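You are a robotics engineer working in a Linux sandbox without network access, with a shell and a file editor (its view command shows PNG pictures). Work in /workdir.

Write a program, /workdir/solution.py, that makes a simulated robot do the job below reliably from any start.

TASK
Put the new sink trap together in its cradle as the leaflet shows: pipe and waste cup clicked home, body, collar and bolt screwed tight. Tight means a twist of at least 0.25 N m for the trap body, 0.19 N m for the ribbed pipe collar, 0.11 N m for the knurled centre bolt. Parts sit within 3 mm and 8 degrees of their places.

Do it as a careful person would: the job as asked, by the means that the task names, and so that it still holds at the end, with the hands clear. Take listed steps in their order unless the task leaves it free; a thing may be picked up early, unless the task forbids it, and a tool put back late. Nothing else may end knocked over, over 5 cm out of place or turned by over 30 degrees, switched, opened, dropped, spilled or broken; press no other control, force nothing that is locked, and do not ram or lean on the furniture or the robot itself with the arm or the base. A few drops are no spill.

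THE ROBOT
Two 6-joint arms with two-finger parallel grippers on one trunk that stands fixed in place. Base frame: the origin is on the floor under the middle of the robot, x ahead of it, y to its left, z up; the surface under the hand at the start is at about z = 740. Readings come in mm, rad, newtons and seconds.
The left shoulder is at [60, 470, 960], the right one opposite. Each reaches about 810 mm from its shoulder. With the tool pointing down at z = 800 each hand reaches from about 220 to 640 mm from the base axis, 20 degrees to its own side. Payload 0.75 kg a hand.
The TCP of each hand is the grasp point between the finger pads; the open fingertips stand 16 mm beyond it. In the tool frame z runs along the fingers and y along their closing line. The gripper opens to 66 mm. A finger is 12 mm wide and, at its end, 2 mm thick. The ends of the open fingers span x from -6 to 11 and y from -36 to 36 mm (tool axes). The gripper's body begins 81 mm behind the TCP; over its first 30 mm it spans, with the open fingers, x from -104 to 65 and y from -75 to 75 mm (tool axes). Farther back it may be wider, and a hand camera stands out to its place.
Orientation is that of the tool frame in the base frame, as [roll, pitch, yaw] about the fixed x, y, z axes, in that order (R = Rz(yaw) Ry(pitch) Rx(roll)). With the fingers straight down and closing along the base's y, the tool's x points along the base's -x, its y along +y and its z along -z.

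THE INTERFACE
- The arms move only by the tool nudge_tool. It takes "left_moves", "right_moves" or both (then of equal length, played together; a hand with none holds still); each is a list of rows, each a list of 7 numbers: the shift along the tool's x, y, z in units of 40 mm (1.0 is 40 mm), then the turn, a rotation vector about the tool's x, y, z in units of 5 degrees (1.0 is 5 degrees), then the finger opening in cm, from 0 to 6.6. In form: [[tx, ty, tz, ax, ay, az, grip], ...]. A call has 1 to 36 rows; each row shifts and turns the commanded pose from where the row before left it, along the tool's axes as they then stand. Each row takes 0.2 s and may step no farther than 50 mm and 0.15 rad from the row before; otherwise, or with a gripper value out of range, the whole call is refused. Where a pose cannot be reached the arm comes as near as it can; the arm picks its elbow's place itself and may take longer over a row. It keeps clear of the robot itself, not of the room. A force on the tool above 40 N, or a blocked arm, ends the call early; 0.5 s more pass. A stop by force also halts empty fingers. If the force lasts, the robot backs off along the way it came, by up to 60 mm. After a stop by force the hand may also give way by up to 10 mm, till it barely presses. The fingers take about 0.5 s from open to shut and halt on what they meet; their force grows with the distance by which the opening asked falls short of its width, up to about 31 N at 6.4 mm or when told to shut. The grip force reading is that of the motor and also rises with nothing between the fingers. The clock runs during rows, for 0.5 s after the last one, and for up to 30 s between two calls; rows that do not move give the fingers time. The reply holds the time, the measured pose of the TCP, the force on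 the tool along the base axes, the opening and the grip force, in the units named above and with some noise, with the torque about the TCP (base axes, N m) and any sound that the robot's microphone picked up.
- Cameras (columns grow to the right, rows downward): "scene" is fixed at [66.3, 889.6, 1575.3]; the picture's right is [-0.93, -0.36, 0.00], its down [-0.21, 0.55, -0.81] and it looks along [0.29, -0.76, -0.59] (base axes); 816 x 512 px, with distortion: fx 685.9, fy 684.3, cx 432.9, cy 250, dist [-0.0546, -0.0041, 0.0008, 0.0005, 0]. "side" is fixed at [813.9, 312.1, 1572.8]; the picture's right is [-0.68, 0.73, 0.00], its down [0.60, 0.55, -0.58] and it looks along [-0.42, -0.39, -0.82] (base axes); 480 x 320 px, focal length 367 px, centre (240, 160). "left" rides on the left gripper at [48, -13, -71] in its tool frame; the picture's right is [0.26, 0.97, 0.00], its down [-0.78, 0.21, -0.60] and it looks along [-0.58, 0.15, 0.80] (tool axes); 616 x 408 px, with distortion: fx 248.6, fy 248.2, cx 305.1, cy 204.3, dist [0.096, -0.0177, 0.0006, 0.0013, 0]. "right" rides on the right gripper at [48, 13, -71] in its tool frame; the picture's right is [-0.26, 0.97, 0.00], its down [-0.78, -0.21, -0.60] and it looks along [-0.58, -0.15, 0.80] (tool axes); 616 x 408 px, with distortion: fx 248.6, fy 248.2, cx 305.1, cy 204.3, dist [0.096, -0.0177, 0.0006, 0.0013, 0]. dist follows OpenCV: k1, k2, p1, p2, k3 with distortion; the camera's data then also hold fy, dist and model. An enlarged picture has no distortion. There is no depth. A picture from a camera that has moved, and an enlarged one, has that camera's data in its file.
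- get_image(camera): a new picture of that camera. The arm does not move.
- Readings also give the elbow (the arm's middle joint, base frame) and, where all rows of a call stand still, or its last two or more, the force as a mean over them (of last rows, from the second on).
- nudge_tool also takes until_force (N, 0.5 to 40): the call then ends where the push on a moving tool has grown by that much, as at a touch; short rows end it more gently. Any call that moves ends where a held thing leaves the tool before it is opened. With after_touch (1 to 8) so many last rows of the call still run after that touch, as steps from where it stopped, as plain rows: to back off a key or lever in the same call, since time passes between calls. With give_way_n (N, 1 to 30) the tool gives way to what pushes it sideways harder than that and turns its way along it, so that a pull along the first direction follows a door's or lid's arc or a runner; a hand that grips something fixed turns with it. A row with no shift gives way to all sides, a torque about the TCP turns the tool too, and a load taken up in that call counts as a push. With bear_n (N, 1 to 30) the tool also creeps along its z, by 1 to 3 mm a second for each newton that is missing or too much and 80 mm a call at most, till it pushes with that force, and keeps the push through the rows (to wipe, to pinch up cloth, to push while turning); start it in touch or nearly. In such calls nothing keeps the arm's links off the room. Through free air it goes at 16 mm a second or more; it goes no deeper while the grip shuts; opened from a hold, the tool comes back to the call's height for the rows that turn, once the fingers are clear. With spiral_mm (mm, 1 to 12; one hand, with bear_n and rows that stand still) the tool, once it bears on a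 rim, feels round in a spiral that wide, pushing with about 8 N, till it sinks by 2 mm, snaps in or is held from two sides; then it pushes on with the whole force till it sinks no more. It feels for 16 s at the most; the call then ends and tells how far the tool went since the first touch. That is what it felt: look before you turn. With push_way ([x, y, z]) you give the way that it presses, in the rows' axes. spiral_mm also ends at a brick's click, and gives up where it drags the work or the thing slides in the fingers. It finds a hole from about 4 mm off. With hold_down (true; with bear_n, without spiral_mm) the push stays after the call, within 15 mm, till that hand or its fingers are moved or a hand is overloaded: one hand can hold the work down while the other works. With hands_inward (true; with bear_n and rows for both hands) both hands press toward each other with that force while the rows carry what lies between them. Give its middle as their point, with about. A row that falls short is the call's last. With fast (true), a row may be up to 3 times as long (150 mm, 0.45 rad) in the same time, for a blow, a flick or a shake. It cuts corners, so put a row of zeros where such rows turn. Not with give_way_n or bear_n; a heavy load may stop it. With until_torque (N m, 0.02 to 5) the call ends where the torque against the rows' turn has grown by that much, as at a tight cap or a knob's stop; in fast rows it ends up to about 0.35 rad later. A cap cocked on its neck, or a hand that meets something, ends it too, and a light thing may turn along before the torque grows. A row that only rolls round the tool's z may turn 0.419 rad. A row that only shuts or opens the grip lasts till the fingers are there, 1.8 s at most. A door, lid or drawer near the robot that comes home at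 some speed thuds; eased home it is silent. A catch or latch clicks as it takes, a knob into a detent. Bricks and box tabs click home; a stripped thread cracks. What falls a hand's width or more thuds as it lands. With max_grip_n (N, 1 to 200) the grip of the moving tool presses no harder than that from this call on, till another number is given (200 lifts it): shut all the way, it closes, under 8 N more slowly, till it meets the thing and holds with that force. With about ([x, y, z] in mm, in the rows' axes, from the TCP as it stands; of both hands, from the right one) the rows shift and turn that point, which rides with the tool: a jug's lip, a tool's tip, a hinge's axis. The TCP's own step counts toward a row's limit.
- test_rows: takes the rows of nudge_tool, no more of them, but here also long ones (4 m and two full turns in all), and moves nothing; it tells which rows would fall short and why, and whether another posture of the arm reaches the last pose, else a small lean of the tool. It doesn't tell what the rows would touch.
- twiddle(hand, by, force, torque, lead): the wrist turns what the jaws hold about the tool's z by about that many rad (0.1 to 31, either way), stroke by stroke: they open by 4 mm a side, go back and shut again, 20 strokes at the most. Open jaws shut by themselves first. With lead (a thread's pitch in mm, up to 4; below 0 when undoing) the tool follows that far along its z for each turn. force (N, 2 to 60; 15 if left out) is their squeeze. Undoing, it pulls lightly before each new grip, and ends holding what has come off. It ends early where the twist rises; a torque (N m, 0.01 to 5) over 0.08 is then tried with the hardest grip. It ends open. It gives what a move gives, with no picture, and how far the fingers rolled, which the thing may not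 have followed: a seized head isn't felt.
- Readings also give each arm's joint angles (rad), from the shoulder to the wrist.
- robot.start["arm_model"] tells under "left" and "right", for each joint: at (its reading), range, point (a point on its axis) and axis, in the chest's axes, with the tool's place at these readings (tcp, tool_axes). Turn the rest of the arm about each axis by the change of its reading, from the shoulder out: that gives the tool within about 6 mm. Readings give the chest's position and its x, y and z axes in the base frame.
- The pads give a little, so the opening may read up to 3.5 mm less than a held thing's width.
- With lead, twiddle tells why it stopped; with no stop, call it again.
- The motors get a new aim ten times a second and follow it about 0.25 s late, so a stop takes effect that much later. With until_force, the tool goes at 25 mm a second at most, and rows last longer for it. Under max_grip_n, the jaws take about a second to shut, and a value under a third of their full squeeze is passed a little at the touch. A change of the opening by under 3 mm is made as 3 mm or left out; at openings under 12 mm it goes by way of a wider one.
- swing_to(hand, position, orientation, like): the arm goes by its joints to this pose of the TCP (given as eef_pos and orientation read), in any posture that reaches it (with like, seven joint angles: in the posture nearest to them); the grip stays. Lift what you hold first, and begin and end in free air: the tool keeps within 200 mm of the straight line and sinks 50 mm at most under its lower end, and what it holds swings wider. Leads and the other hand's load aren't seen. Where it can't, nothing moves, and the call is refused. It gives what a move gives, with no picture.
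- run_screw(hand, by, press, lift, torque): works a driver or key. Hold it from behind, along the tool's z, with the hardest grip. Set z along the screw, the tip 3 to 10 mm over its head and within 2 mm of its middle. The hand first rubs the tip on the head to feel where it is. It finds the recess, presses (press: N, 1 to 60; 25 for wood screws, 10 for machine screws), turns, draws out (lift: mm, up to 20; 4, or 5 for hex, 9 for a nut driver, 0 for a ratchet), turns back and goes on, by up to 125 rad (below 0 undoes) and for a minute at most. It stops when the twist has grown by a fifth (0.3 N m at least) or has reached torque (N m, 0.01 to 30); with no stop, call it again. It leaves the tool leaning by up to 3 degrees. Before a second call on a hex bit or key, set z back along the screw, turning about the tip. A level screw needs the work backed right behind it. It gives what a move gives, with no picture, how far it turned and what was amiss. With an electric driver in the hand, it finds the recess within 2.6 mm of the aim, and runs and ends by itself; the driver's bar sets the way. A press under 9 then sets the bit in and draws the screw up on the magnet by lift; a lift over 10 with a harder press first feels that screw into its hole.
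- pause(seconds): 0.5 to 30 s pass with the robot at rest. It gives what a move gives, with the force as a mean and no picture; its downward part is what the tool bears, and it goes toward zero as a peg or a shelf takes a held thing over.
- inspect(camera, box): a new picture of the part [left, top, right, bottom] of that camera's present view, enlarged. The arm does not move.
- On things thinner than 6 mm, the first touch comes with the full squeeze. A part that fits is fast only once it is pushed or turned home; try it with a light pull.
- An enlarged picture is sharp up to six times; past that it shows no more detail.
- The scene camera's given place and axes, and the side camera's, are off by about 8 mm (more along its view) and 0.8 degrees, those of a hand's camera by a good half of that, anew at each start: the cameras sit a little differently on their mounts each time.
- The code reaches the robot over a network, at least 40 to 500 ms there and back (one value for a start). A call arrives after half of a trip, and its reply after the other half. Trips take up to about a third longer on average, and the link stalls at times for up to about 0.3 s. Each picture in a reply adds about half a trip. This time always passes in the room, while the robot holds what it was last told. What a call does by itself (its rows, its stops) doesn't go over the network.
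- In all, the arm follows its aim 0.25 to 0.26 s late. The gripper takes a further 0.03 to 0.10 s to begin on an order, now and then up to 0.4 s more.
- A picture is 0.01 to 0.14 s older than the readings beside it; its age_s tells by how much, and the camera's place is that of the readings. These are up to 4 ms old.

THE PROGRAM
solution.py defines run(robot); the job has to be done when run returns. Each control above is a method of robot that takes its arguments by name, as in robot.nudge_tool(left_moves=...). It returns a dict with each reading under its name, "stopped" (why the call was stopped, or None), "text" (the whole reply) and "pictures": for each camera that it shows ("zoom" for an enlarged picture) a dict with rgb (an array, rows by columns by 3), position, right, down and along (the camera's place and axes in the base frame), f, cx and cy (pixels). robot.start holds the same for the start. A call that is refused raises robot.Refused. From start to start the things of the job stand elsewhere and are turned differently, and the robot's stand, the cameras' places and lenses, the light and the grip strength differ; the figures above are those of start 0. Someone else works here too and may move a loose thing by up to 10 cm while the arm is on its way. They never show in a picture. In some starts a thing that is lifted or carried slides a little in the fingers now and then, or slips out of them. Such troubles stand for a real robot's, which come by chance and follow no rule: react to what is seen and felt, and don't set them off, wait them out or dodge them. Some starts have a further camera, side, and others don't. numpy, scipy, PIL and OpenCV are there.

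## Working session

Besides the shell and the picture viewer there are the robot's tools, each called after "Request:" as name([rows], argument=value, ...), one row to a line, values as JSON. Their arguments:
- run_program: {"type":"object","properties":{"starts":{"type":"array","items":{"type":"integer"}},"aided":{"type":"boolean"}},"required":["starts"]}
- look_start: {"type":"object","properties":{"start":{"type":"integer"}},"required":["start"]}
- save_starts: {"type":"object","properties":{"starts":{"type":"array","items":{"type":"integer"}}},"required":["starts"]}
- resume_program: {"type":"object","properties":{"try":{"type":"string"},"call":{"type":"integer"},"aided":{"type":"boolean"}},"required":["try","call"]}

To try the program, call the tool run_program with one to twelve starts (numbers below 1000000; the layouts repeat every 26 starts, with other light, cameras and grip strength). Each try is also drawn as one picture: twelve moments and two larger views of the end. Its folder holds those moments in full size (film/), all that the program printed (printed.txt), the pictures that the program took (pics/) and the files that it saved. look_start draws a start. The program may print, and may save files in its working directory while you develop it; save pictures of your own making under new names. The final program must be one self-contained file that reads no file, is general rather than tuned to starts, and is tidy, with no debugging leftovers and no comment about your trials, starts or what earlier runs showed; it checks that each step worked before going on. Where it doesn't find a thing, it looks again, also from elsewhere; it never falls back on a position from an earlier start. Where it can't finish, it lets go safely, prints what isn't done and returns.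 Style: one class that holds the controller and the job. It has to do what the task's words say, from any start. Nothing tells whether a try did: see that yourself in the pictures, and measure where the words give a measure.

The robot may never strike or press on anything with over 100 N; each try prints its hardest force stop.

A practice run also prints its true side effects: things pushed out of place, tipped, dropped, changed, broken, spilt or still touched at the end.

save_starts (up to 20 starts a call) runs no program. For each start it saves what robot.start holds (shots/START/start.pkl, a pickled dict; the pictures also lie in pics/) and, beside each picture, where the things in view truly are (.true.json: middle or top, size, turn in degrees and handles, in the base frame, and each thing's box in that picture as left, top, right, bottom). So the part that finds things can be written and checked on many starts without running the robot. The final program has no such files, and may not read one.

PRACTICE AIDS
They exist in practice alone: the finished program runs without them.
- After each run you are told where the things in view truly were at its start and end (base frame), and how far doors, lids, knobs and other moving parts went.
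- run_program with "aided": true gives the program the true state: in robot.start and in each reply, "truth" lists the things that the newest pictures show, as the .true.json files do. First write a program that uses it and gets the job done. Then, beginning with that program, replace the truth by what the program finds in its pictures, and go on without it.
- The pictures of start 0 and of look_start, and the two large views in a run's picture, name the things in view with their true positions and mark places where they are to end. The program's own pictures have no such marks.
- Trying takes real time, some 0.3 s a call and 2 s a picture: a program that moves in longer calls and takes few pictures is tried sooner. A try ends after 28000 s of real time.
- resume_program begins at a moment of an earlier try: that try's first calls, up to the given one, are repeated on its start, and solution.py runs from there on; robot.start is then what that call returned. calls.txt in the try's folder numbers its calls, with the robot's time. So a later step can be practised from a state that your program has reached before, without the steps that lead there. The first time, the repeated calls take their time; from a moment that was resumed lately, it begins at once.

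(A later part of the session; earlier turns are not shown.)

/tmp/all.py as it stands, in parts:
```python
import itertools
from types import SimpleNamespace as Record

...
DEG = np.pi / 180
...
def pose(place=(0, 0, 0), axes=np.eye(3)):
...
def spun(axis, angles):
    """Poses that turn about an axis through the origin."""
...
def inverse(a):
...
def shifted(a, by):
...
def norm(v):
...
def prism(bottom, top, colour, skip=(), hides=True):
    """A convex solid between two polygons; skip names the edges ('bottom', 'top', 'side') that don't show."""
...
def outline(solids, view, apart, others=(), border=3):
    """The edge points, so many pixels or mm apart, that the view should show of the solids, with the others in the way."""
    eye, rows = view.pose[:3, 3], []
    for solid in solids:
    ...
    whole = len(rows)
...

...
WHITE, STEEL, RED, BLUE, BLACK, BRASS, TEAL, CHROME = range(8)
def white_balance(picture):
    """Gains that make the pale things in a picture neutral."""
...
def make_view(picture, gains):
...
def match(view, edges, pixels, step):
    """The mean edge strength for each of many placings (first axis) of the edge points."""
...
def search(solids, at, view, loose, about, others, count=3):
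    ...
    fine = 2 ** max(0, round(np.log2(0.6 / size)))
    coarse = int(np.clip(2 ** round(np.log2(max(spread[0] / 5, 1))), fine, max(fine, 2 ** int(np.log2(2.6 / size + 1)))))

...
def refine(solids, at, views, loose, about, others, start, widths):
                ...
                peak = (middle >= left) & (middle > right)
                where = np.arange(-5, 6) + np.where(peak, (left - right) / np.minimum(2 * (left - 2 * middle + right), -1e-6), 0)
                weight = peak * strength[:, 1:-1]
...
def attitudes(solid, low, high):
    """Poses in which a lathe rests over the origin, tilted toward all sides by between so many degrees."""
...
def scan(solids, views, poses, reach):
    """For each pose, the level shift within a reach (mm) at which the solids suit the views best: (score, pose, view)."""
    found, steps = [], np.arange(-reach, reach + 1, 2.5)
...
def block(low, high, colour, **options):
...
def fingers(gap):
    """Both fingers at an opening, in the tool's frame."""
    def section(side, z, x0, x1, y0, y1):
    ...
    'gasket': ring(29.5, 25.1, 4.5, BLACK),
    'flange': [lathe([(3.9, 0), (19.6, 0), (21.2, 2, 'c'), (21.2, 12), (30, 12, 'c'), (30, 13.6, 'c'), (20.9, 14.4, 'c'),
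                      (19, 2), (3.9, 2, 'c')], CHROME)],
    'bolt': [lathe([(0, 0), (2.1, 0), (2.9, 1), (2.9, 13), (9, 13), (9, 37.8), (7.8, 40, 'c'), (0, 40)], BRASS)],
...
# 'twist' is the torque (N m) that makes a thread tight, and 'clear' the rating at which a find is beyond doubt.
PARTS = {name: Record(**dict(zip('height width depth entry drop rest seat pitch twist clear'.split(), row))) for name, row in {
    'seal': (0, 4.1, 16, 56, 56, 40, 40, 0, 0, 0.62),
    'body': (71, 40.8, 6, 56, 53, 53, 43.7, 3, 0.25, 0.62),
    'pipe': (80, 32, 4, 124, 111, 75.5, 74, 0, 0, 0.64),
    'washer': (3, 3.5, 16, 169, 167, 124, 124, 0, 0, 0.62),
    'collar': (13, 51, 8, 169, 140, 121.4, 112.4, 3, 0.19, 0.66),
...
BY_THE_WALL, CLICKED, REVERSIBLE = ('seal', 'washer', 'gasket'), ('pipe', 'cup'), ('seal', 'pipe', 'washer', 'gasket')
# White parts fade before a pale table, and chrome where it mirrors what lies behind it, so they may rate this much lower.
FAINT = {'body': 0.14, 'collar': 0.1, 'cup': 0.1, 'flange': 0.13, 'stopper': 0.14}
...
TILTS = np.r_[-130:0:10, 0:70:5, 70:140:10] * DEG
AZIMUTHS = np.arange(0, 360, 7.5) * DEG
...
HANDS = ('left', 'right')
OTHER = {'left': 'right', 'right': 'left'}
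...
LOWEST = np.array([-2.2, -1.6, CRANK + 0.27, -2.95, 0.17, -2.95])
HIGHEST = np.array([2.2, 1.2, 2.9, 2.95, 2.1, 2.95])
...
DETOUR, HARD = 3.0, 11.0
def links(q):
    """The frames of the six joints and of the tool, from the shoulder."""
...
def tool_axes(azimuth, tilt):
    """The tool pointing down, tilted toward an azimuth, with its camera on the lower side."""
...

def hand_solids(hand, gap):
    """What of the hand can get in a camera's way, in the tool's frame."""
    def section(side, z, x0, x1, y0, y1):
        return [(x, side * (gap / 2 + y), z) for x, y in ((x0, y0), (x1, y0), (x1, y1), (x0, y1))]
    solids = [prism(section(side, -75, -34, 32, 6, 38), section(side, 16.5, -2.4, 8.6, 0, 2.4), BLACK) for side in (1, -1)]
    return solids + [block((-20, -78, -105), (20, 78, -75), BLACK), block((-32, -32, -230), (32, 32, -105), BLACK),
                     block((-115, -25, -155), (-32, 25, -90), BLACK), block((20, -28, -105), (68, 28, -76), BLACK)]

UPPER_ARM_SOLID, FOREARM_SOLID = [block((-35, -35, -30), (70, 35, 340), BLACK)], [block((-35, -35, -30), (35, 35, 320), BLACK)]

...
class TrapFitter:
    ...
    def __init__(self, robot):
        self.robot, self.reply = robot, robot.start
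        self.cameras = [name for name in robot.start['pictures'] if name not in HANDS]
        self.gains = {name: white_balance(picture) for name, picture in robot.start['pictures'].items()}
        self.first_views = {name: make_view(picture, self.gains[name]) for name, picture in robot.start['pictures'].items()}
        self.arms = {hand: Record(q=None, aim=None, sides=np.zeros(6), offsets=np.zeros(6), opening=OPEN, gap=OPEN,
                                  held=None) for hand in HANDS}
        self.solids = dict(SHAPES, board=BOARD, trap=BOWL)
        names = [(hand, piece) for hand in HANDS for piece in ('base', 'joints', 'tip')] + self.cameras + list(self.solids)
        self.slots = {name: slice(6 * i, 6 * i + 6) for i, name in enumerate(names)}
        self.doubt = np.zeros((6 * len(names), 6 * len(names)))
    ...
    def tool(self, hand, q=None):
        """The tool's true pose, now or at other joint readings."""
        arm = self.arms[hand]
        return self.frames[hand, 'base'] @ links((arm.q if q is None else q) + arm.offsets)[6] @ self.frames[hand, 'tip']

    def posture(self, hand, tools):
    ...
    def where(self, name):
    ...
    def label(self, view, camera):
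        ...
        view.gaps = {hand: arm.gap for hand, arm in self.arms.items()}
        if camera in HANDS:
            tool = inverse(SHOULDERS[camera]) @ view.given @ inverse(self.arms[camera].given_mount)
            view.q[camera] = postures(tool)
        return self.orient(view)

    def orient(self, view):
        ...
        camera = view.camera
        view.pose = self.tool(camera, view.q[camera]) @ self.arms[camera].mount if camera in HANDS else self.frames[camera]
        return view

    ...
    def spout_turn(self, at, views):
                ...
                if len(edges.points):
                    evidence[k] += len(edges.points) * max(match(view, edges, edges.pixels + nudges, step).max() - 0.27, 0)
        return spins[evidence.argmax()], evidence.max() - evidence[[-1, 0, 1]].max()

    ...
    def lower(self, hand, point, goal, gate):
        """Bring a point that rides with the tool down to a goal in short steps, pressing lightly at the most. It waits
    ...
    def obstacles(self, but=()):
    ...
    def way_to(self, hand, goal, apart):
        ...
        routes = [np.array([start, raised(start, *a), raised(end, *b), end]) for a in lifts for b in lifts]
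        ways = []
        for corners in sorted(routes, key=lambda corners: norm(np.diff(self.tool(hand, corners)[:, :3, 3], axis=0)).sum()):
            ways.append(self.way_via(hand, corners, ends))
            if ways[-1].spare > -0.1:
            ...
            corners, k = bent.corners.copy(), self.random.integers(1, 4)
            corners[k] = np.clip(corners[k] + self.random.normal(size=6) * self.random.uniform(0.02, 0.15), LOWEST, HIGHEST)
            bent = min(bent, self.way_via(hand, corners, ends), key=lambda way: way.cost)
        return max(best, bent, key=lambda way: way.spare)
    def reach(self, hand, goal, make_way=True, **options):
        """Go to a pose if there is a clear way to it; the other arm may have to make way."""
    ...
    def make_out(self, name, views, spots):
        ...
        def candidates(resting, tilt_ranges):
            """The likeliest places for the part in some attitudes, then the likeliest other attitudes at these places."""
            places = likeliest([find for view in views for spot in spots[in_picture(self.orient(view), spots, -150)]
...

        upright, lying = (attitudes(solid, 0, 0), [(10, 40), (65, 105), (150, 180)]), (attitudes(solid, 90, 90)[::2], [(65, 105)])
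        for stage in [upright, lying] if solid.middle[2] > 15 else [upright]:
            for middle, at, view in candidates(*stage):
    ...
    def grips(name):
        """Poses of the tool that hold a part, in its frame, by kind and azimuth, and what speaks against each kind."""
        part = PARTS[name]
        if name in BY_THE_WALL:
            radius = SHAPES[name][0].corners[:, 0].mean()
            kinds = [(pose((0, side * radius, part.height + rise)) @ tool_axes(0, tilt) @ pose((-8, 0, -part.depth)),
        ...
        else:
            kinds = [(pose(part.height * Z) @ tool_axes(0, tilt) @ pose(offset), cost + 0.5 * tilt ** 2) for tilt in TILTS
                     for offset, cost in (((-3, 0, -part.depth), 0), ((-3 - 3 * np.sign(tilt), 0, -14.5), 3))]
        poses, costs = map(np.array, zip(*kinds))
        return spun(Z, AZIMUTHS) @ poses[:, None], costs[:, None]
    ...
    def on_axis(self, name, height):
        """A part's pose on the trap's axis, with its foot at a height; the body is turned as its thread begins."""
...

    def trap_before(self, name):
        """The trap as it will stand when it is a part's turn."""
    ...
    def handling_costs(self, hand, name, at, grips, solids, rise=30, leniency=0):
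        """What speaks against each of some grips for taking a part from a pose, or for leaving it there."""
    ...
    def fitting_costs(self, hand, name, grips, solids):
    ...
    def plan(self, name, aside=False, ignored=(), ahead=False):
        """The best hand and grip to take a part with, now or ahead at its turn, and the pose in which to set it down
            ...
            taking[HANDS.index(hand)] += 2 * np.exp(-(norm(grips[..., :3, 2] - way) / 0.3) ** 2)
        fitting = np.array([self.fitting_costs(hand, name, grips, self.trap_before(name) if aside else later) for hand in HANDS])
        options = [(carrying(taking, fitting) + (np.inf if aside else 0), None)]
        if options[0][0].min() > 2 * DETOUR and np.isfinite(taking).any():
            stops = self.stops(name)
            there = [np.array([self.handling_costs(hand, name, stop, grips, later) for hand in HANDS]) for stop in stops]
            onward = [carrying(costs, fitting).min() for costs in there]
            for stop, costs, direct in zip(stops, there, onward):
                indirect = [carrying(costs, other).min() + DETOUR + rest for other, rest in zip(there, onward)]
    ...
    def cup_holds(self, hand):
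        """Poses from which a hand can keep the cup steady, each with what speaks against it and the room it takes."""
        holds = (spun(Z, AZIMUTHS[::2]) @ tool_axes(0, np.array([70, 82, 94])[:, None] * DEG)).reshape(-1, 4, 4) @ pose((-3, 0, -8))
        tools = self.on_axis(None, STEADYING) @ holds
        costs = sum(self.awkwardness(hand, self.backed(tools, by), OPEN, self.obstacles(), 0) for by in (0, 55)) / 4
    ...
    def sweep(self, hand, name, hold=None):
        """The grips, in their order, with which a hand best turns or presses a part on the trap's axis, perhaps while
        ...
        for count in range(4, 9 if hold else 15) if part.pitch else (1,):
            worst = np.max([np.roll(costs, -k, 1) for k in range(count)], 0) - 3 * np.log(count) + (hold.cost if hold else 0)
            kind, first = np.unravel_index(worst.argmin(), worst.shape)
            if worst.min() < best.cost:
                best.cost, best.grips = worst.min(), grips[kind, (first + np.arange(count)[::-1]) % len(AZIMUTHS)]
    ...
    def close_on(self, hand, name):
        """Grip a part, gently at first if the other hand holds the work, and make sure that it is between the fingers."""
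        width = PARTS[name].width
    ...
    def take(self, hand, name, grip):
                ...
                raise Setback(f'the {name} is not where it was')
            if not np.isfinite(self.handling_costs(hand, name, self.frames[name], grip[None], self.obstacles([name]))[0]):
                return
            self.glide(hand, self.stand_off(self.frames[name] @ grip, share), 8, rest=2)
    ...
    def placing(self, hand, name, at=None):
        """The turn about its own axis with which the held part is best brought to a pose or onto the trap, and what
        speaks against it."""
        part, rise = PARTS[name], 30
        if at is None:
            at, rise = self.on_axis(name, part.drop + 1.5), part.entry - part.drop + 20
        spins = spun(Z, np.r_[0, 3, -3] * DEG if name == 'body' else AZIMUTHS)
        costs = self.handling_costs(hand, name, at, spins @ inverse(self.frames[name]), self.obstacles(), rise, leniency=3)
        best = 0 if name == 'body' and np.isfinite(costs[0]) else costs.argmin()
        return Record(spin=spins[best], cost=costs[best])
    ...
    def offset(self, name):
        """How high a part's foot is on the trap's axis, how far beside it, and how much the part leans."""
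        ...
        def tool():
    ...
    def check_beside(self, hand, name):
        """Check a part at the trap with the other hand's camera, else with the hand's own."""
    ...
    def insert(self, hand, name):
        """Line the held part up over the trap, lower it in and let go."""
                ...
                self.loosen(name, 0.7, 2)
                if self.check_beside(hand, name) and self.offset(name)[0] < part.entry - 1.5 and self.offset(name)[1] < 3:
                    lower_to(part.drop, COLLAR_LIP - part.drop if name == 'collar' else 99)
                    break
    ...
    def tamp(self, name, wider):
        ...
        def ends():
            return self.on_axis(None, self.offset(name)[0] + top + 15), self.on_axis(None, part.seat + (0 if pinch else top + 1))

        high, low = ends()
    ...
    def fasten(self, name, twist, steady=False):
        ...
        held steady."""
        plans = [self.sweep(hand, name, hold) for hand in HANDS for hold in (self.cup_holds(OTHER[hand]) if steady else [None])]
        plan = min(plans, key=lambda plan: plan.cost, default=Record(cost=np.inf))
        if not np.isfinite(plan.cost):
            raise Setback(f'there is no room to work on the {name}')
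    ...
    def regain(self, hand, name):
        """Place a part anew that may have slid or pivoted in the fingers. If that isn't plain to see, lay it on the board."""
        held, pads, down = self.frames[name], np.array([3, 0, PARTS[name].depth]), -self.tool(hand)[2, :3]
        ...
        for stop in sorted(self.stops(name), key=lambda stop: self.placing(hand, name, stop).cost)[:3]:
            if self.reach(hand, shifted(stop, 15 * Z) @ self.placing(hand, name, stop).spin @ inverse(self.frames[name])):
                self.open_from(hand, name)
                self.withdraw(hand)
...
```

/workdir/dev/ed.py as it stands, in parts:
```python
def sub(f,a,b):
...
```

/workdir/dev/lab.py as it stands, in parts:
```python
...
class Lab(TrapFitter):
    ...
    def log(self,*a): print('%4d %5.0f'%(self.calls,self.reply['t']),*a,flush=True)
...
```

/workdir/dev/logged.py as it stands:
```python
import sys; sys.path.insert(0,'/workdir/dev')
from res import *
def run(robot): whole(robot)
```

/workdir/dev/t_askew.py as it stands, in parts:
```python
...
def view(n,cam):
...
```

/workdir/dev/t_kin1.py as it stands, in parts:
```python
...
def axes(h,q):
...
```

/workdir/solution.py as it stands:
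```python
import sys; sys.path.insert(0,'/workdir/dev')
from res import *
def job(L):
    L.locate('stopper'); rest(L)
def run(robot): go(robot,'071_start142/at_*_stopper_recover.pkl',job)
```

```bash
cd /workdir && rm -rf /tmp/src_before_tidy && cp -r src /tmp/src_before_tidy && grep -n "hand_solids" -r src dev/*.py | cut -c1-160; python - <<'E'
import sys; sys.path.insert(0,'dev')
from ed import *
sub('src/a_geom.py','import itertools\n','''"""Puts a sink trap together in its cradle, part by part in the leaflet's order.

The parts are found by fitting their outlines to the cameras' pictures. Each is fetched (by way of the board if it has
to be turned or change hands), lined up over the trap under the eye of both hand cameras, lowered in, and then pushed or
screwed home. Every step is checked; after a setback the part is looked for again and the work goes on from there.
"""
import itertools
''')
sub('src/b_vision.py','"""The edge points, so many pixels or mm apart, that the view should show of the solids, with the others in the way."""','"""The edge points, so many pixels or mm apart, that a view should show of solids with others in the way."""')
sub('src/c_fit.py',"    coarse = int(np.clip(2 ** round(np.log2(max(spread[0] / 5, 1))), fine, max(fine, 2 ** int(np.log2(2.6 / size + 1)))))",
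"    coarsest = max(fine, 2 ** int(np.log2(2.6 / size + 1)))\n    coarse = int(np.clip(2 ** round(np.log2(max(spread[0] / 5, 1))), fine, coarsest))")
sub('src/c_fit.py',"                where = np.arange(-5, 6) + np.where(peak, (left - right) / np.minimum(2 * (left - 2 * middle + right), -1e-6), 0)",
"                bend = np.minimum(2 * (left - 2 * middle + right), -1e-6)\n                where = np.arange(-5, 6) + np.where(peak, (left - right) / bend, 0)")
sub('src/c_fit.py','"""For each pose, the level shift within a reach (mm) at which the solids suit the views best: (score, pose, view)."""','"""Each pose, shifted level within a reach (mm) to where the solids suit the views best: (score, pose, view)."""')
sub('src/d_parts.py',"""(30, 13.6, 'c'), (20.9, 14.4, 'c'),
                      (19, 2), (3.9, 2, 'c')]""","""(30, 13.6, 'c'),
                      (20.9, 14.4, 'c'), (19, 2), (3.9, 2, 'c')]""")
sub('src/d_parts.py',"PARTS = {name: Record(**dict(zip('height width depth entry drop rest seat pitch twist clear'.split(), row))) for name, row in {",
"COLUMNS = ('height', 'width', 'depth', 'entry', 'drop', 'rest', 'seat', 'pitch', 'twist', 'clear')\nPARTS = {name: Record(**dict(zip(COLUMNS, row))) for name, row in {")
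sub('src/d_parts.py',"# White parts fade before a pale table, and chrome where it mirrors what lies behind it, so they may rate this much lower.","# White parts fade before a pale table, and chrome where it mirrors its background, so they may rate this much lower.")
sub('src/e_arm.py',"def hand_solids(hand, gap):","def hand_solids(gap):")
sub('src/f_control.py',"hand_solids(hand, gap)","hand_solids(gap)")
sub('src/e_arm.py',"    solids = [prism(section(side, -75, -34, 32, 6, 38), section(side, 16.5, -2.4, 8.6, 0, 2.4), BLACK) for side in (1, -1)]",
"    solids = [prism(section(side, -75, -34, 32, 6, 38), section(side, 16.5, -2.4, 8.6, 0, 2.4), BLACK)\n              for side in (1, -1)]")
sub('src/e_arm.py',"UPPER_ARM_SOLID, FOREARM_SOLID = [block((-35, -35, -30), (70, 35, 340), BLACK)], [block((-35, -35, -30), (35, 35, 320), BLACK)]",
"UPPER_ARM_SOLID = [block((-35, -35, -30), (70, 35, 340), BLACK)]\nFOREARM_SOLID = [block((-35, -35, -30), (35, 35, 320), BLACK)]")
f='src/f_control.py'
sub(f,"""        self.cameras = [name for name in robot.start['pictures'] if name not in HANDS]
        self.gains = {name: white_balance(picture) for name, picture in robot.start['pictures'].items()}
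        self.first_views = {name: make_view(picture, self.gains[name]) for name, picture in robot.start['pictures'].items()}
""","""        pictures = robot.start['pictures']
        self.cameras = [name for name in pictures if name not in HANDS]
        self.gains = {name: white_balance(picture) for name, picture in pictures.items()}
        self.first_views = {name: make_view(picture, self.gains[name]) for name, picture in pictures.items()}
""")
sub(f,"""        names = [(hand, piece) for hand in HANDS for piece in ('base', 'joints', 'tip')] + self.cameras + list(self.solids)
""","""        names = [*itertools.product(HANDS, ('base', 'joints', 'tip')), *self.cameras, *self.solids]
""")
sub(f,"""        return self.frames[hand, 'base'] @ links((arm.q if q is None else q) + arm.offsets)[6] @ self.frames[hand, 'tip']
""","""        angles = (arm.q if q is None else q) + arm.offsets
        return self.frames[hand, 'base'] @ links(angles)[6] @ self.frames[hand, 'tip']
""")
sub(f,"""        view.pose = self.tool(camera, view.q[camera]) @ self.arms[camera].mount if camera in HANDS else self.frames[camera]
""","""        if camera in HANDS:
            view.pose = self.tool(camera, view.q[camera]) @ self.arms[camera].mount
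        else:
            view.pose = self.frames[camera]
""")
sub(f,"""                    evidence[k] += len(edges.points) * max(match(view, edges, edges.pixels + nudges, step).max() - 0.27, 0)
""","""                    strength = match(view, edges, edges.pixels + nudges, step).max()
                    evidence[k] += len(edges.points) * max(strength - 0.27, 0)
""")
sub(f,"""            costs[within] = np.where(gaps.min(1) > 0, 0, np.inf) + 0.05 * (np.exp(-gaps / 4) * (4 + balls[..., 3])).sum(1) \\
                + 8 * (strain ** 2).sum(1) + 0.04 * q[:, 3] ** 2 + 0.04 * q[:, 5] ** 2
""","""            crowding = np.where(gaps.min(1) > 0, 0, np.inf) + 0.05 * (np.exp(-gaps / 4) * (4 + balls[..., 3])).sum(1)
            costs[within] = crowding + 8 * (strain ** 2).sum(1) + 0.04 * q[:, 3] ** 2 + 0.04 * q[:, 5] ** 2
""")
sub(f,"""        ways = []
        for corners in sorted(routes, key=lambda corners: norm(np.diff(self.tool(hand, corners)[:, :3, 3], axis=0)).sum()):
""","""        routes.sort(key=lambda corners: norm(np.diff(self.tool(hand, corners)[:, :3, 3], axis=0)).sum())
        ways = []
        for corners in routes:
""")
sub(f,"""            corners[k] = np.clip(corners[k] + self.random.normal(size=6) * self.random.uniform(0.02, 0.15), LOWEST, HIGHEST)
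""","""            bend = self.random.normal(size=6) * self.random.uniform(0.02, 0.15)
            corners[k] = np.clip(corners[k] + bend, LOWEST, HIGHEST)
""")
f='src/g_job.py'
sub(f,'"""The likeliest places for the part in some attitudes, then the likeliest other attitudes at these places."""','"""The likeliest places for the part in some attitudes, then the likeliest other attitudes there."""')
sub(f,"""        upright, lying = (attitudes(solid, 0, 0), [(10, 40), (65, 105), (150, 180)]), (attitudes(solid, 90, 90)[::2], [(65, 105)])
""","""        upright = attitudes(solid, 0, 0), [(10, 40), (65, 105), (150, 180)]
        lying = attitudes(solid, 90, 90)[::2], [(65, 105)]
""")
f='src/h_plan.py'
sub(f,"""cost + 0.5 * tilt ** 2) for tilt in TILTS
                     for offset""","""cost + 0.5 * tilt ** 2)
                     for tilt in TILTS
                     for offset""")
sub(f,"""        part = PARTS[name]
        return 1.5 * self.handling_costs(hand, name, self.on_axis(name, part.drop + 1.5), grips, solids, part.entry - part.drop + 20)
""","""        at, rise = self.drop_off(name)
        return 1.5 * self.handling_costs(hand, name, at, grips, solids, rise)
""")
sub(f,"""    def trap_before(self, name):""","""    def drop_off(self, name):
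        \"\"\"The pose in which a part is let go at the trap, and from how far above that it comes straight down.\"\"\"
        part = PARTS[name]
        return self.on_axis(name, part.drop + 1.5), part.entry - part.drop + 20

    def trap_before(self, name):""")
sub(f,"""        fitting = np.array([self.fitting_costs(hand, name, grips, self.trap_before(name) if aside else later) for hand in HANDS])
""","""        at_the_trap = self.trap_before(name) if aside else later
        fitting = np.array([self.fitting_costs(hand, name, grips, at_the_trap) for hand in HANDS])
""")
sub(f,"""            there = [np.array([self.handling_costs(hand, name, stop, grips, later) for hand in HANDS]) for stop in stops]
""","""            there = np.array([[self.handling_costs(hand, name, stop, grips, later) for hand in HANDS] for stop in stops])
""".replace("            there = np.array([[self.handling_costs(hand, name, stop, grips, later) for hand in HANDS] for stop in stops])\n","            there = [np.array([self.handling_costs(hand, name, stop, grips, later) for hand in HANDS])\n                     for stop in stops]\n"))
sub(f,"""        holds = (spun(Z, AZIMUTHS[::2]) @ tool_axes(0, np.array([70, 82, 94])[:, None] * DEG)).reshape(-1, 4, 4) @ pose((-3, 0, -8))
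""","""        axes = spun(Z, AZIMUTHS[::2]) @ tool_axes(0, np.array([70, 82, 94])[:, None] * DEG)
        holds = axes.reshape(-1, 4, 4) @ pose((-3, 0, -8))
""")
sub(f,"""            worst = np.max([np.roll(costs, -k, 1) for k in range(count)], 0) - 3 * np.log(count) + (hold.cost if hold else 0)
""","""            worst = np.max([np.roll(costs, -k, 1) for k in range(count)], 0) - 3 * np.log(count)
            worst += hold.cost if hold else 0
""")
f='src/i_job.py'
sub(f,'"""Grip a part, gently at first if the other hand holds the work, and make sure that it is between the fingers."""','"""Grip a part, gently at first if the other hand holds the work, and check that it is between the fingers."""')
sub(f,"""            if not np.isfinite(self.handling_costs(hand, name, self.frames[name], grip[None], self.obstacles([name]))[0]):
""","""            if np.isinf(self.handling_costs(hand, name, self.frames[name], grip[None], self.obstacles([name]))[0]):
""")
sub(f,"""        part, rise = PARTS[name], 30
        if at is None:
            at, rise = self.on_axis(name, part.drop + 1.5), part.entry - part.drop + 20
        spins = spun(Z, np.r_[0, 3, -3] * DEG if name == 'body' else AZIMUTHS)
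        costs = self.handling_costs(hand, name, at, spins @ inverse(self.frames[name]), self.obstacles(), rise, leniency=3)
""","""        at, rise = self.drop_off(name) if at is None else (at, 30)
        spins = spun(Z, np.r_[0, 3, -3] * DEG if name == 'body' else AZIMUTHS)
        grips = spins @ inverse(self.frames[name])
        costs = self.handling_costs(hand, name, at, grips, self.obstacles(), rise, leniency=3)
""")
sub(f,"""            if norm(self.where(other)[:2, 3] - places).min() < 130 and \\
                    self.plan(name, ignored=[other]).cost < cost - 2 * DETOUR and self.plan(other, aside=True).cost < cost:
""","""            if (norm(self.where(other)[:2, 3] - places).min() < 130
                    and self.plan(name, ignored=[other]).cost < cost - 2 * DETOUR
                    and self.plan(other, aside=True).cost < cost):
""")
sub(f,"""                if self.check_beside(hand, name) and self.offset(name)[0] < part.entry - 1.5 and self.offset(name)[1] < 3:
""","""                if self.check_beside(hand, name) and np.less(self.offset(name)[:2], (part.entry - 1.5, 3)).all():
""")
sub(f,"""            return self.on_axis(None, self.offset(name)[0] + top + 15), self.on_axis(None, part.seat + (0 if pinch else top + 1))
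""","""            heights = self.offset(name)[0] + top + 15, part.seat + (0 if pinch else top + 1)
            return [self.on_axis(None, height) for height in heights]
""")
sub(f,"""        plans = [self.sweep(hand, name, hold) for hand in HANDS for hold in (self.cup_holds(OTHER[hand]) if steady else [None])]
""","""        plans = [self.sweep(hand, name, hold) for hand in HANDS
                 for hold in (self.cup_holds(OTHER[hand]) if steady else [None])]
""")
sub(f,'"""Place a part anew that may have slid or pivoted in the fingers. If that isn\'t plain to see, lay it on the board."""','"""Place a part anew that may have slid or pivoted in the fingers; if that isn\'t plain to see, lay it down."""')
sub(f,"""            if self.reach(hand, shifted(stop, 15 * Z) @ self.placing(hand, name, stop).spin @ inverse(self.frames[name])):
""","""            above = shifted(stop, 15 * Z) @ self.placing(hand, name, stop).spin
            if self.reach(hand, above @ inverse(self.frames[name])):
""")
E
grep -n '.\{121,\}' src/*.py | cut -c1-200; cat src/*.py > /tmp/all.py; python -c "
import sys; sys.path.insert(0,'/tmp'); import all; print('ok')"; cat dev/lab.py | head -70
```

```text
src/f_control.py:190:        return placed(hand_solids(hand, gap), self.tool(hand, q)) + placed(UPPER_ARM_SOLID, frames[1]) \
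src/e_arm.py:81:def hand_solids(hand, gap):
ok
"""Development helpers: a subclass with logging."""
from common import *
import re,traceback
NM={'red bowl seal':'seal','blue pipe washer':'washer','black waste gasket':'gasket','trap bowl':'trap','trap body':'body','tail pipe':'pipe','ribbed pipe collar':'collar','waste cup':'cup','waste flange':'flange','knurled centre bolt':'bolt','domed stopper':'stopper','teal trap board':'board'}
def layout(s): return {NM.get(k,k):t for k,t in truth(s%26).items()}
class Lab(TrapFitter):
    n=0; pictures=True; calls=0
    def log(self,*a): print('%4d %5.0f'%(self.calls,self.reply['t']),*a,flush=True)
    def rel(self,T): return carry(inverse(self.frames['board']),T[:3,3]).round(1)
    def compare(self,view,name):
        self.last=f=super().compare(view,name); return f
    def see(self,view,name,*a,**k):
        ok=super().see(view,name,*a,**k); f=self.last; T=self.where(name)
        self.log('  see' if ok else '  MISS',name,view.camera,'%.2f n%d st%.1f'%(f.score,f.count,f.strain),'at',T[:3,3].round(1) if name=='board' else self.rel(T),'tilt',(T[:2,2]/DEG).round(1),'yaw %.1f'%(heading(T[:3,0])/DEG) if name in('body','board','trap') else '','#%d'%(self.n+1))
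        self.shot(view,[name],('' if ok else 'MISS ')+name); return ok
    def shot(self,view,names,text=''):
        self.n+=1
        if not self.pictures: return
        self.orient(view); im=draw(view,[placed(self.solids[n],self.seen_at(n,view)) for n in names],self.in_the_way(view,names[0]),text=' '*12+text,spacing=7)
        cv2.imwrite('dbg_%03d.jpg'%self.n,im)
    def take_in(self,reply):
        super().take_in(reply)
        if self.tz is not None: self.tz.append(reply)
        if reply is not self.robot.start:
            self.calls+=1; extra=[l for l in reply['text'].split('\n') if l and not l.startswith(('left_','right_','t:','chest','left joints','right joints','stops so far'))]
            if extra: self.log('  !',*extra)
    def look(self,*a,**k):
        self.calls+=1; return super().look(*a,**k)
    def state(self):
        d={k:v for k,v in vars(self).items() if k not in('robot','last')}
        for v in d['first_views'].values(): v.cache={}
        return d
    def save(self,path,**more): pickle.dump(dict(self.state(),**more),open(path,'wb'))
    @classmethod
    def resume(cls,robot,path):
        L=cls.__new__(cls); vars(L).update(pickle.load(open(path,'rb'))); L.robot=robot or Record(start=None)
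        L.failed_grips=getattr(L,'failed_grips',[]); L.random=np.random.default_rng(0); L.clicks=getattr(L,'clicks',len(set(CLICKED)&set(L.done))); L.solids.update({k:v for k,v in SHAPES.items() if not L.holder(k)}); return L
    def st(self,hand):
        r=self.reply; return 'gap %.1f gf %.0f F %s Tz %.2f tcp %s'%(r[hand+'_finger_gap'],r[hand+'_grip_force'],r[hand+'_contact_force'],r[hand+'_ft_torque'][2],self.rel(self.tool(hand)))
    def close_on(self,hand,name):
        try: super().close_on(hand,name)
        finally:
            if not getattr(self,'quiet',0): self.log('  shut',hand,name,self.st(hand))
    def open_from(self,hand,name):
        if self.arms[hand].held: self.log('  open',hand,name,'at',self.rel(self.where(name)),self.st(hand))
        super().open_from(hand,name)
    def plan(self,name,*a,**k):
        p=super().plan(name,*a,**k)
        self.log('plan',name,a,k,'NONE' if not np.isfinite(p.cost) else '%s %.1f t%d'%(p.hand,p.cost,round((np.pi-lean(p.grip))/DEG)*(1 if p.grip[2,0]<=0 else -1))+(' via(%d,%d%s)'%(*self.rel(p.stop)[:2],' lying' if lean(p.stop)>.5 else '') if p.stop is not None else ''))
        return p
    def settle(self,hand,goal,*a,**k):
        self.tr=[]; self.pt=(np.zeros(3),goal[:3,3]); ok=super().settle(hand,goal,*a,**k); m=difference(goal,self.tool(hand)); self.pt=None
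        self.log('  settle',ok,' '.join(self.tr),m[:3].round(1),'%.1fdeg'%(norm(m[3:])/DEG)); return ok
    def stroke(self,hand,name,angle,idle,enough,careful):
        self.quiet=1; self.tz=[]; t=super().stroke(hand,name,angle,idle,enough,careful); T=self.where(name)
        self.log('  stroke',name,'%.0f'%(angle/DEG),'z %.1f'%self.offset(name)[0],'yaw %.0f'%(heading(T[:3,0])/DEG),'gap',self.arms[hand].gap,' '.join('%d'%round(100*r[hand+'_ft_torque'][2]) for r in self.tz[1:]),'idle %.2f'%np.median(idle),t); self.tz=None; return t
    tz=None
    def install(self,name):
        self.quiet=0; self.tries=getattr(self,'tries',0)+1; self.save('at_%04d_%s.pkl'%(self.calls,name)); self.log('=====',name); super().install(name)
    def locate(self,name):
        self.save('at_%04d_%s_recover.pkl'%(self.calls,name)); self.log('RECOVER',name); return super().locate(name)
    def set_aside(self,name): self.log('ASIDE',name); super().set_aside(name)
    def hold_cup(self,hand,hold):
        super().hold_cup(hand,hold); self.log('  hold',hand,self.tool(hand)[:3,2],self.st(hand))
    def sweep(self,hand,name,hold=None):
        p=super().sweep(hand,name,hold)
        if hold: return p
        self.log('  sweep',hand,'%.1f'%p.cost,'' if not np.isfinite(p.cost) else '%d t%.0f az%.0f'%(len(p.grips),180-lean(p.grips[0])/DEG,heading(p.grips[0][:3,2])/DEG)); return p
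    def reach(self,hand,goal,*a,**k):
        ok=super().reach(hand,goal,*a,**k)
```

```bash
cd /workdir && grep -n "def bend\|^bend" src/*.py; sed -i 's/return placed(hand_solids(gap), self.tool(hand, q))/return placed(hand_solids(gap), self.tool(hand, q))/' src/f_control.py; cat dev/common.py | head -20; cp dev/logged.py solution.py
```

```text
import sys,json,glob,pickle,os,time
import numpy as np, cv2
sys.path.insert(0,'/workdir/dev')
from sheet import sheet
def load_src(g):
    text=''.join(open(f).read() for f in sorted(glob.glob('/workdir/src/*.py')))
    path='/tmp/all_src_%d.py'%os.getuid()
    if not os.path.exists(path) or open(path).read()!=text: open(path,'w').write(text)
    exec(compile(text,path,'exec'),g)
load_src(globals())
np.set_printoptions(precision=2,suppress=True,linewidth=160)
def load(png):
    j=json.load(open(png[:-4]+'.json')); j['rgb']=cv2.imread(png)[...,::-1]; v=make_view(j,np.ones(3,np.float32)); v.name=png; return v
def truth(s):
    d={}
    for f in glob.glob(f'/workdir/shots/{s}/pics/*.true.json'):
        for t in json.load(open(f))['things']: d[t['name']]=t
    return d
def draw(v,groups,others=(),scale=1,text='',spacing=4):
    im=cv2.resize(v.rgb[...,::-1].clip(0,255).astype(np.uint8),None,fx=scale,fy=scale,interpolation=cv2.INTER_CUBIC)
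```

Request:
run_program(starts=[166,167,170,171,172])

```text
start 166: the program ran to its end; ended at 1426 s after 914 calls; force stops 0; side effects: none; picture: runs/074_start166/film.png
truly, at the start (base frame, mm): red bowl seal middle [400.0, 235.0, 761.0], turned -90.0 degrees; blue pipe washer middle [535.0, 255.0, 762.0], turned -90.0 degrees; black waste gasket middle [395.0, -80.0, 761.0], turned -90.0 degrees; waste flange middle [445.0, -233.0, 757.0], turned 144.0 degrees; domed stopper middle [604.0, 139.0, 761.0], turned -177.0 degrees; trap body middle [334.0, 380.0, 790.0], turned 3.0 degrees; tail pipe middle [620.0, 258.0, 797.0], turned 10.0 degrees; ribbed pipe collar middle [407.0, 139.0, 761.0], turned -26.0 degrees; waste cup middle [324.0, 52.0, 773.0], turned 164.0 degrees; knurled centre bolt middle [587.0, 7.0, 770.0], turned -99.0 degrees; teal trap board middle [480.0, 95.0, 755.0], turned -90.0 degrees; trap bowl middle [525.0, 95.0, 778.0], turned -90.0 degrees
truly, at the end (base frame, mm): red bowl seal middle [526.0, 96.0, 792.0], turned -49.0 degrees; blue pipe washer middle [525.0, 96.0, 877.0], turned -126.0 degrees; black waste gasket middle [525.0, 96.0, 948.0], turned -49.0 degrees; waste flange middle [524.0, 96.0, 945.0], turned -80.0 degrees; domed stopper middle [525.0, 96.0, 966.0], turned -148.0 degrees; trap body middle [525.0, 81.0, 834.0], turned -90.0 degrees; tail pipe middle [525.0, 96.0, 872.0], turned -29.0 degrees; ribbed pipe collar middle [525.0, 96.0, 874.0], turned 17.0 degrees; waste cup middle [525.0, 96.0, 925.0], turned -162.0 degrees; knurled centre bolt middle [525.0, 96.0, 947.0], turned -136.0 degrees
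10 done; Setback: the bolt did not come up. Setback: the hand was held up. cpu 157

start 167: the program ran to its end; ended at 1950 s after 1037 calls; force stops 0; side effects: trap bowl tipped; trap bowl on the floor; trap seal on the floor; trap body on the floor; trap pipe on the floor; trap washer on the floor; picture: runs/074_start167/film.png
truly, at the start (base frame, mm): red bowl seal middle [400.0, 135.0, 761.0], turned -90.0 degrees; blue pipe washer middle [535.0, 155.0, 762.0], turned -90.0 degrees; black waste gasket middle [395.0, -180.0, 761.0], turned -90.0 degrees; waste flange middle [308.0, -322.0, 755.0], turned 101.0 degrees; domed stopper middle [605.0, -234.0, 761.0], turned -121.0 degrees; trap body middle [357.0, 271.0, 790.0], turned 81.0 degrees; tail pipe middle [615.0, 146.0, 797.0], turned -31.0 degrees; ribbed pipe collar middle [341.0, -60.0, 761.0], turned 94.0 degrees; waste cup middle [478.0, -168.0, 773.0], turned -176.0 degrees; knurled centre bolt middle [580.0, 69.0, 770.0], turned -161.0 degrees; teal trap board middle [480.0, -5.0, 755.0], turned -90.0 degrees; trap bowl middle [525.0, -5.0, 778.0], turned -90.0 degrees
truly, at the end (base frame, mm): red bowl seal middle [162.0, -242.0, 30.0], turned -69.0 degrees; blue pipe washer middle [82.0, -273.0, 28.0], turned -69.0 degrees; black waste gasket middle [17.0, -299.0, 30.0], turned -69.0 degrees; waste flange middle [19.0, -298.0, 30.0], turned -69.0 degrees; domed stopper middle [605.0, -234.0, 761.0], turned -121.0 degrees; trap body middle [128.0, -271.0, 26.0], turned -69.0 degrees; tail pipe middle [88.0, -271.0, 29.0], turned -69.0 degrees; ribbed pipe collar middle [86.0, -272.0, 29.0], turned 111.0 degrees; waste cup middle [38.0, -290.0, 29.0],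 turned -69.0 degrees; knurled centre bolt middle [17.0, -298.0, 29.0], turned -69.0 degrees
8 done; Setback: the seal is not on its way to its seat. Setback: the flange is not in its place. Setback: the bolt is not on its way to its seat. Setback: the bolt is not where it was. Giving up: the bolt could not be dealt with. cpu 368

start 170: the program ran to its end; ended at 1612 s after 993 calls; force stops 0; side effects: none; picture: runs/074_start170/film.png
truly, at the start (base frame, mm): red bowl seal middle [400.0, 85.0, 761.0], turned -90.0 degrees; blue pipe washer middle [535.0, 105.0, 762.0], turned -90.0 degrees; black waste gasket middle [395.0, -230.0, 761.0], turned -90.0 degrees; waste flange middle [325.0, -329.0, 757.0], turned 165.0 degrees; domed stopper middle [594.0, -355.0, 761.0], turned 35.0 degrees; trap body middle [332.0, 262.0, 790.0], turned 125.0 degrees; tail pipe middle [570.0, 184.0, 797.0], turned 6.0 degrees; ribbed pipe collar middle [431.0, -27.0, 761.0], turned -115.0 degrees; waste cup middle [404.0, 160.0, 773.0], turned 94.0 degrees; knurled centre bolt middle [619.0, -141.0, 770.0], turned 64.0 degrees; trap bowl middle [525.0, -55.0, 778.0], turned -90.0 degrees; teal trap board middle [480.0, -55.0, 755.0], turned -90.0 degrees
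truly, at the end (base frame, mm): red bowl seal middle [526.0, -54.0, 792.0], turned -117.0 degrees; blue pipe washer middle [526.0, -54.0, 877.0], turned -48.0 degrees; black waste gasket middle [526.0, -54.0, 948.0], turned -164.0 degrees; waste flange middle [526.0, -55.0, 945.0], turned -49.0 degrees; domed stopper middle [525.0, -54.0, 966.0], turned 110.0 degrees; trap body middle [525.0, -69.0, 834.0], turned -92.0 degrees; tail pipe middle [525.0, -54.0, 872.0], turned 9.0 degrees; ribbed pipe collar middle [525.0, -54.0, 874.0], turned -97.0 degrees; waste cup middle [525.0, -54.0, 925.0], turned 153.0 degrees; knurled centre bolt middle [525.0, -54.0, 947.0], turned -129.0 degrees
10 done; Setback: the arm was stopped on its way. cpu 251

start 171: the program ran to its end; ended at 1359 s after 859 calls; force stops 0; side effects: none; picture: runs/074_start171/film.png
truly, at the start (base frame, mm): red bowl seal middle [400.0, 135.0, 761.0], turned -90.0 degrees; blue pipe washer middle [535.0, 155.0, 762.0], turned -90.0 degrees; black waste gasket middle [395.0, -180.0, 761.0], turned -90.0 degrees; waste flange middle [453.0, -337.0, 757.0], turned 38.0 degrees; domed stopper middle [608.0, -321.0, 761.0], turned 152.0 degrees; trap body middle [496.0, 321.0, 790.0], turned 54.0 degrees; tail pipe middle [613.0, 289.0, 797.0], turned 161.0 degrees; ribbed pipe collar middle [444.0, -57.0, 761.0], turned 131.0 degrees; waste cup middle [332.0, -78.0, 773.0], turned 145.0 degrees; knurled centre bolt middle [632.0, -114.0, 770.0], turned -1.0 degrees; teal trap board middle [480.0, -5.0, 755.0], turned -90.0 degrees; trap bowl middle [525.0, -5.0, 778.0], turned -90.0 degrees
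truly, at the end (base frame, mm): red bowl seal middle [524.0, -4.0, 792.0], turned -149.0 degrees; blue pipe washer middle [524.0, -4.0, 877.0], turned -135.0 degrees; black waste gasket middle [524.0, -5.0, 948.0], turned -159.0 degrees; waste flange middle [524.0, -5.0, 945.0], turned -15.0 degrees; domed stopper middle [524.0, -4.0, 966.0], turned -130.0 degrees; trap body middle [524.0, -19.0, 834.0], turned -92.0 degrees; tail pipe middle [525.0, -4.0, 872.0], turned 86.0 degrees; ribbed pipe collar middle [525.0, -4.0, 874.0], turned -173.0 degrees; waste cup middle [525.0, -4.0, 925.0], turned 132.0 degrees; knurled centre bolt middle [525.0, -4.0, 947.0], turned -9.0 degrees
10 done;  cpu 170

start 172: the program ran to its end; ended at 1658 s after 922 calls; force stops 0; side effects: none; picture: runs/074_start172/film.png
truly, at the start (base frame, mm): red bowl seal middle [400.0, 135.0, 761.0], turned -90.0 degrees; blue pipe washer middle [535.0, 155.0, 762.0], turned -90.0 degrees; black waste gasket middle [395.0, -180.0, 761.0], turned -90.0 degrees; waste flange middle [349.0, -276.0, 757.0], turned -177.0 degrees; domed stopper middle [585.0, -175.0, 761.0], turned 153.0 degrees; trap body middle [453.0, 239.0, 790.0], turned 106.0 degrees; tail pipe middle [562.0, 89.0, 797.0], turned -163.0 degrees; ribbed pipe collar middle [322.0, 113.0, 761.0], turned -48.0 degrees; waste cup middle [353.0, -22.0, 773.0], turned 68.0 degrees; knurled centre bolt middle [583.0, -101.0, 770.0], turned -169.0 degrees; teal trap board middle [480.0, -5.0, 755.0], turned -90.0 degrees; trap bowl middle [525.0, -5.0, 778.0], turned -90.0 degrees
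truly, at the end (base frame, mm): red bowl seal middle [525.0, -5.0, 792.0], turned -53.0 degrees; blue pipe washer middle [524.0, -5.0, 877.0], turned -103.0 degrees; black waste gasket middle [524.0, -5.0, 948.0], turned -155.0 degrees; waste flange middle [524.0, -5.0, 945.0], turned 111.0 degrees; domed stopper middle [524.0, -4.0, 966.0], turned 138.0 degrees; trap body middle [525.0, -19.0, 834.0], turned -89.0 degrees; tail pipe middle [524.0, -5.0, 872.0], turned -151.0 degrees; ribbed pipe collar middle [524.0, -5.0, 874.0], turned 38.0 degrees; waste cup middle [524.0, -5.0, 925.0], turned 13.0 degrees; knurled centre bolt middle [524.0, -5.0, 947.0], turned 166.0 degrees
10 done; Setback: the washer is not on its way to its seat. cpu 172
```

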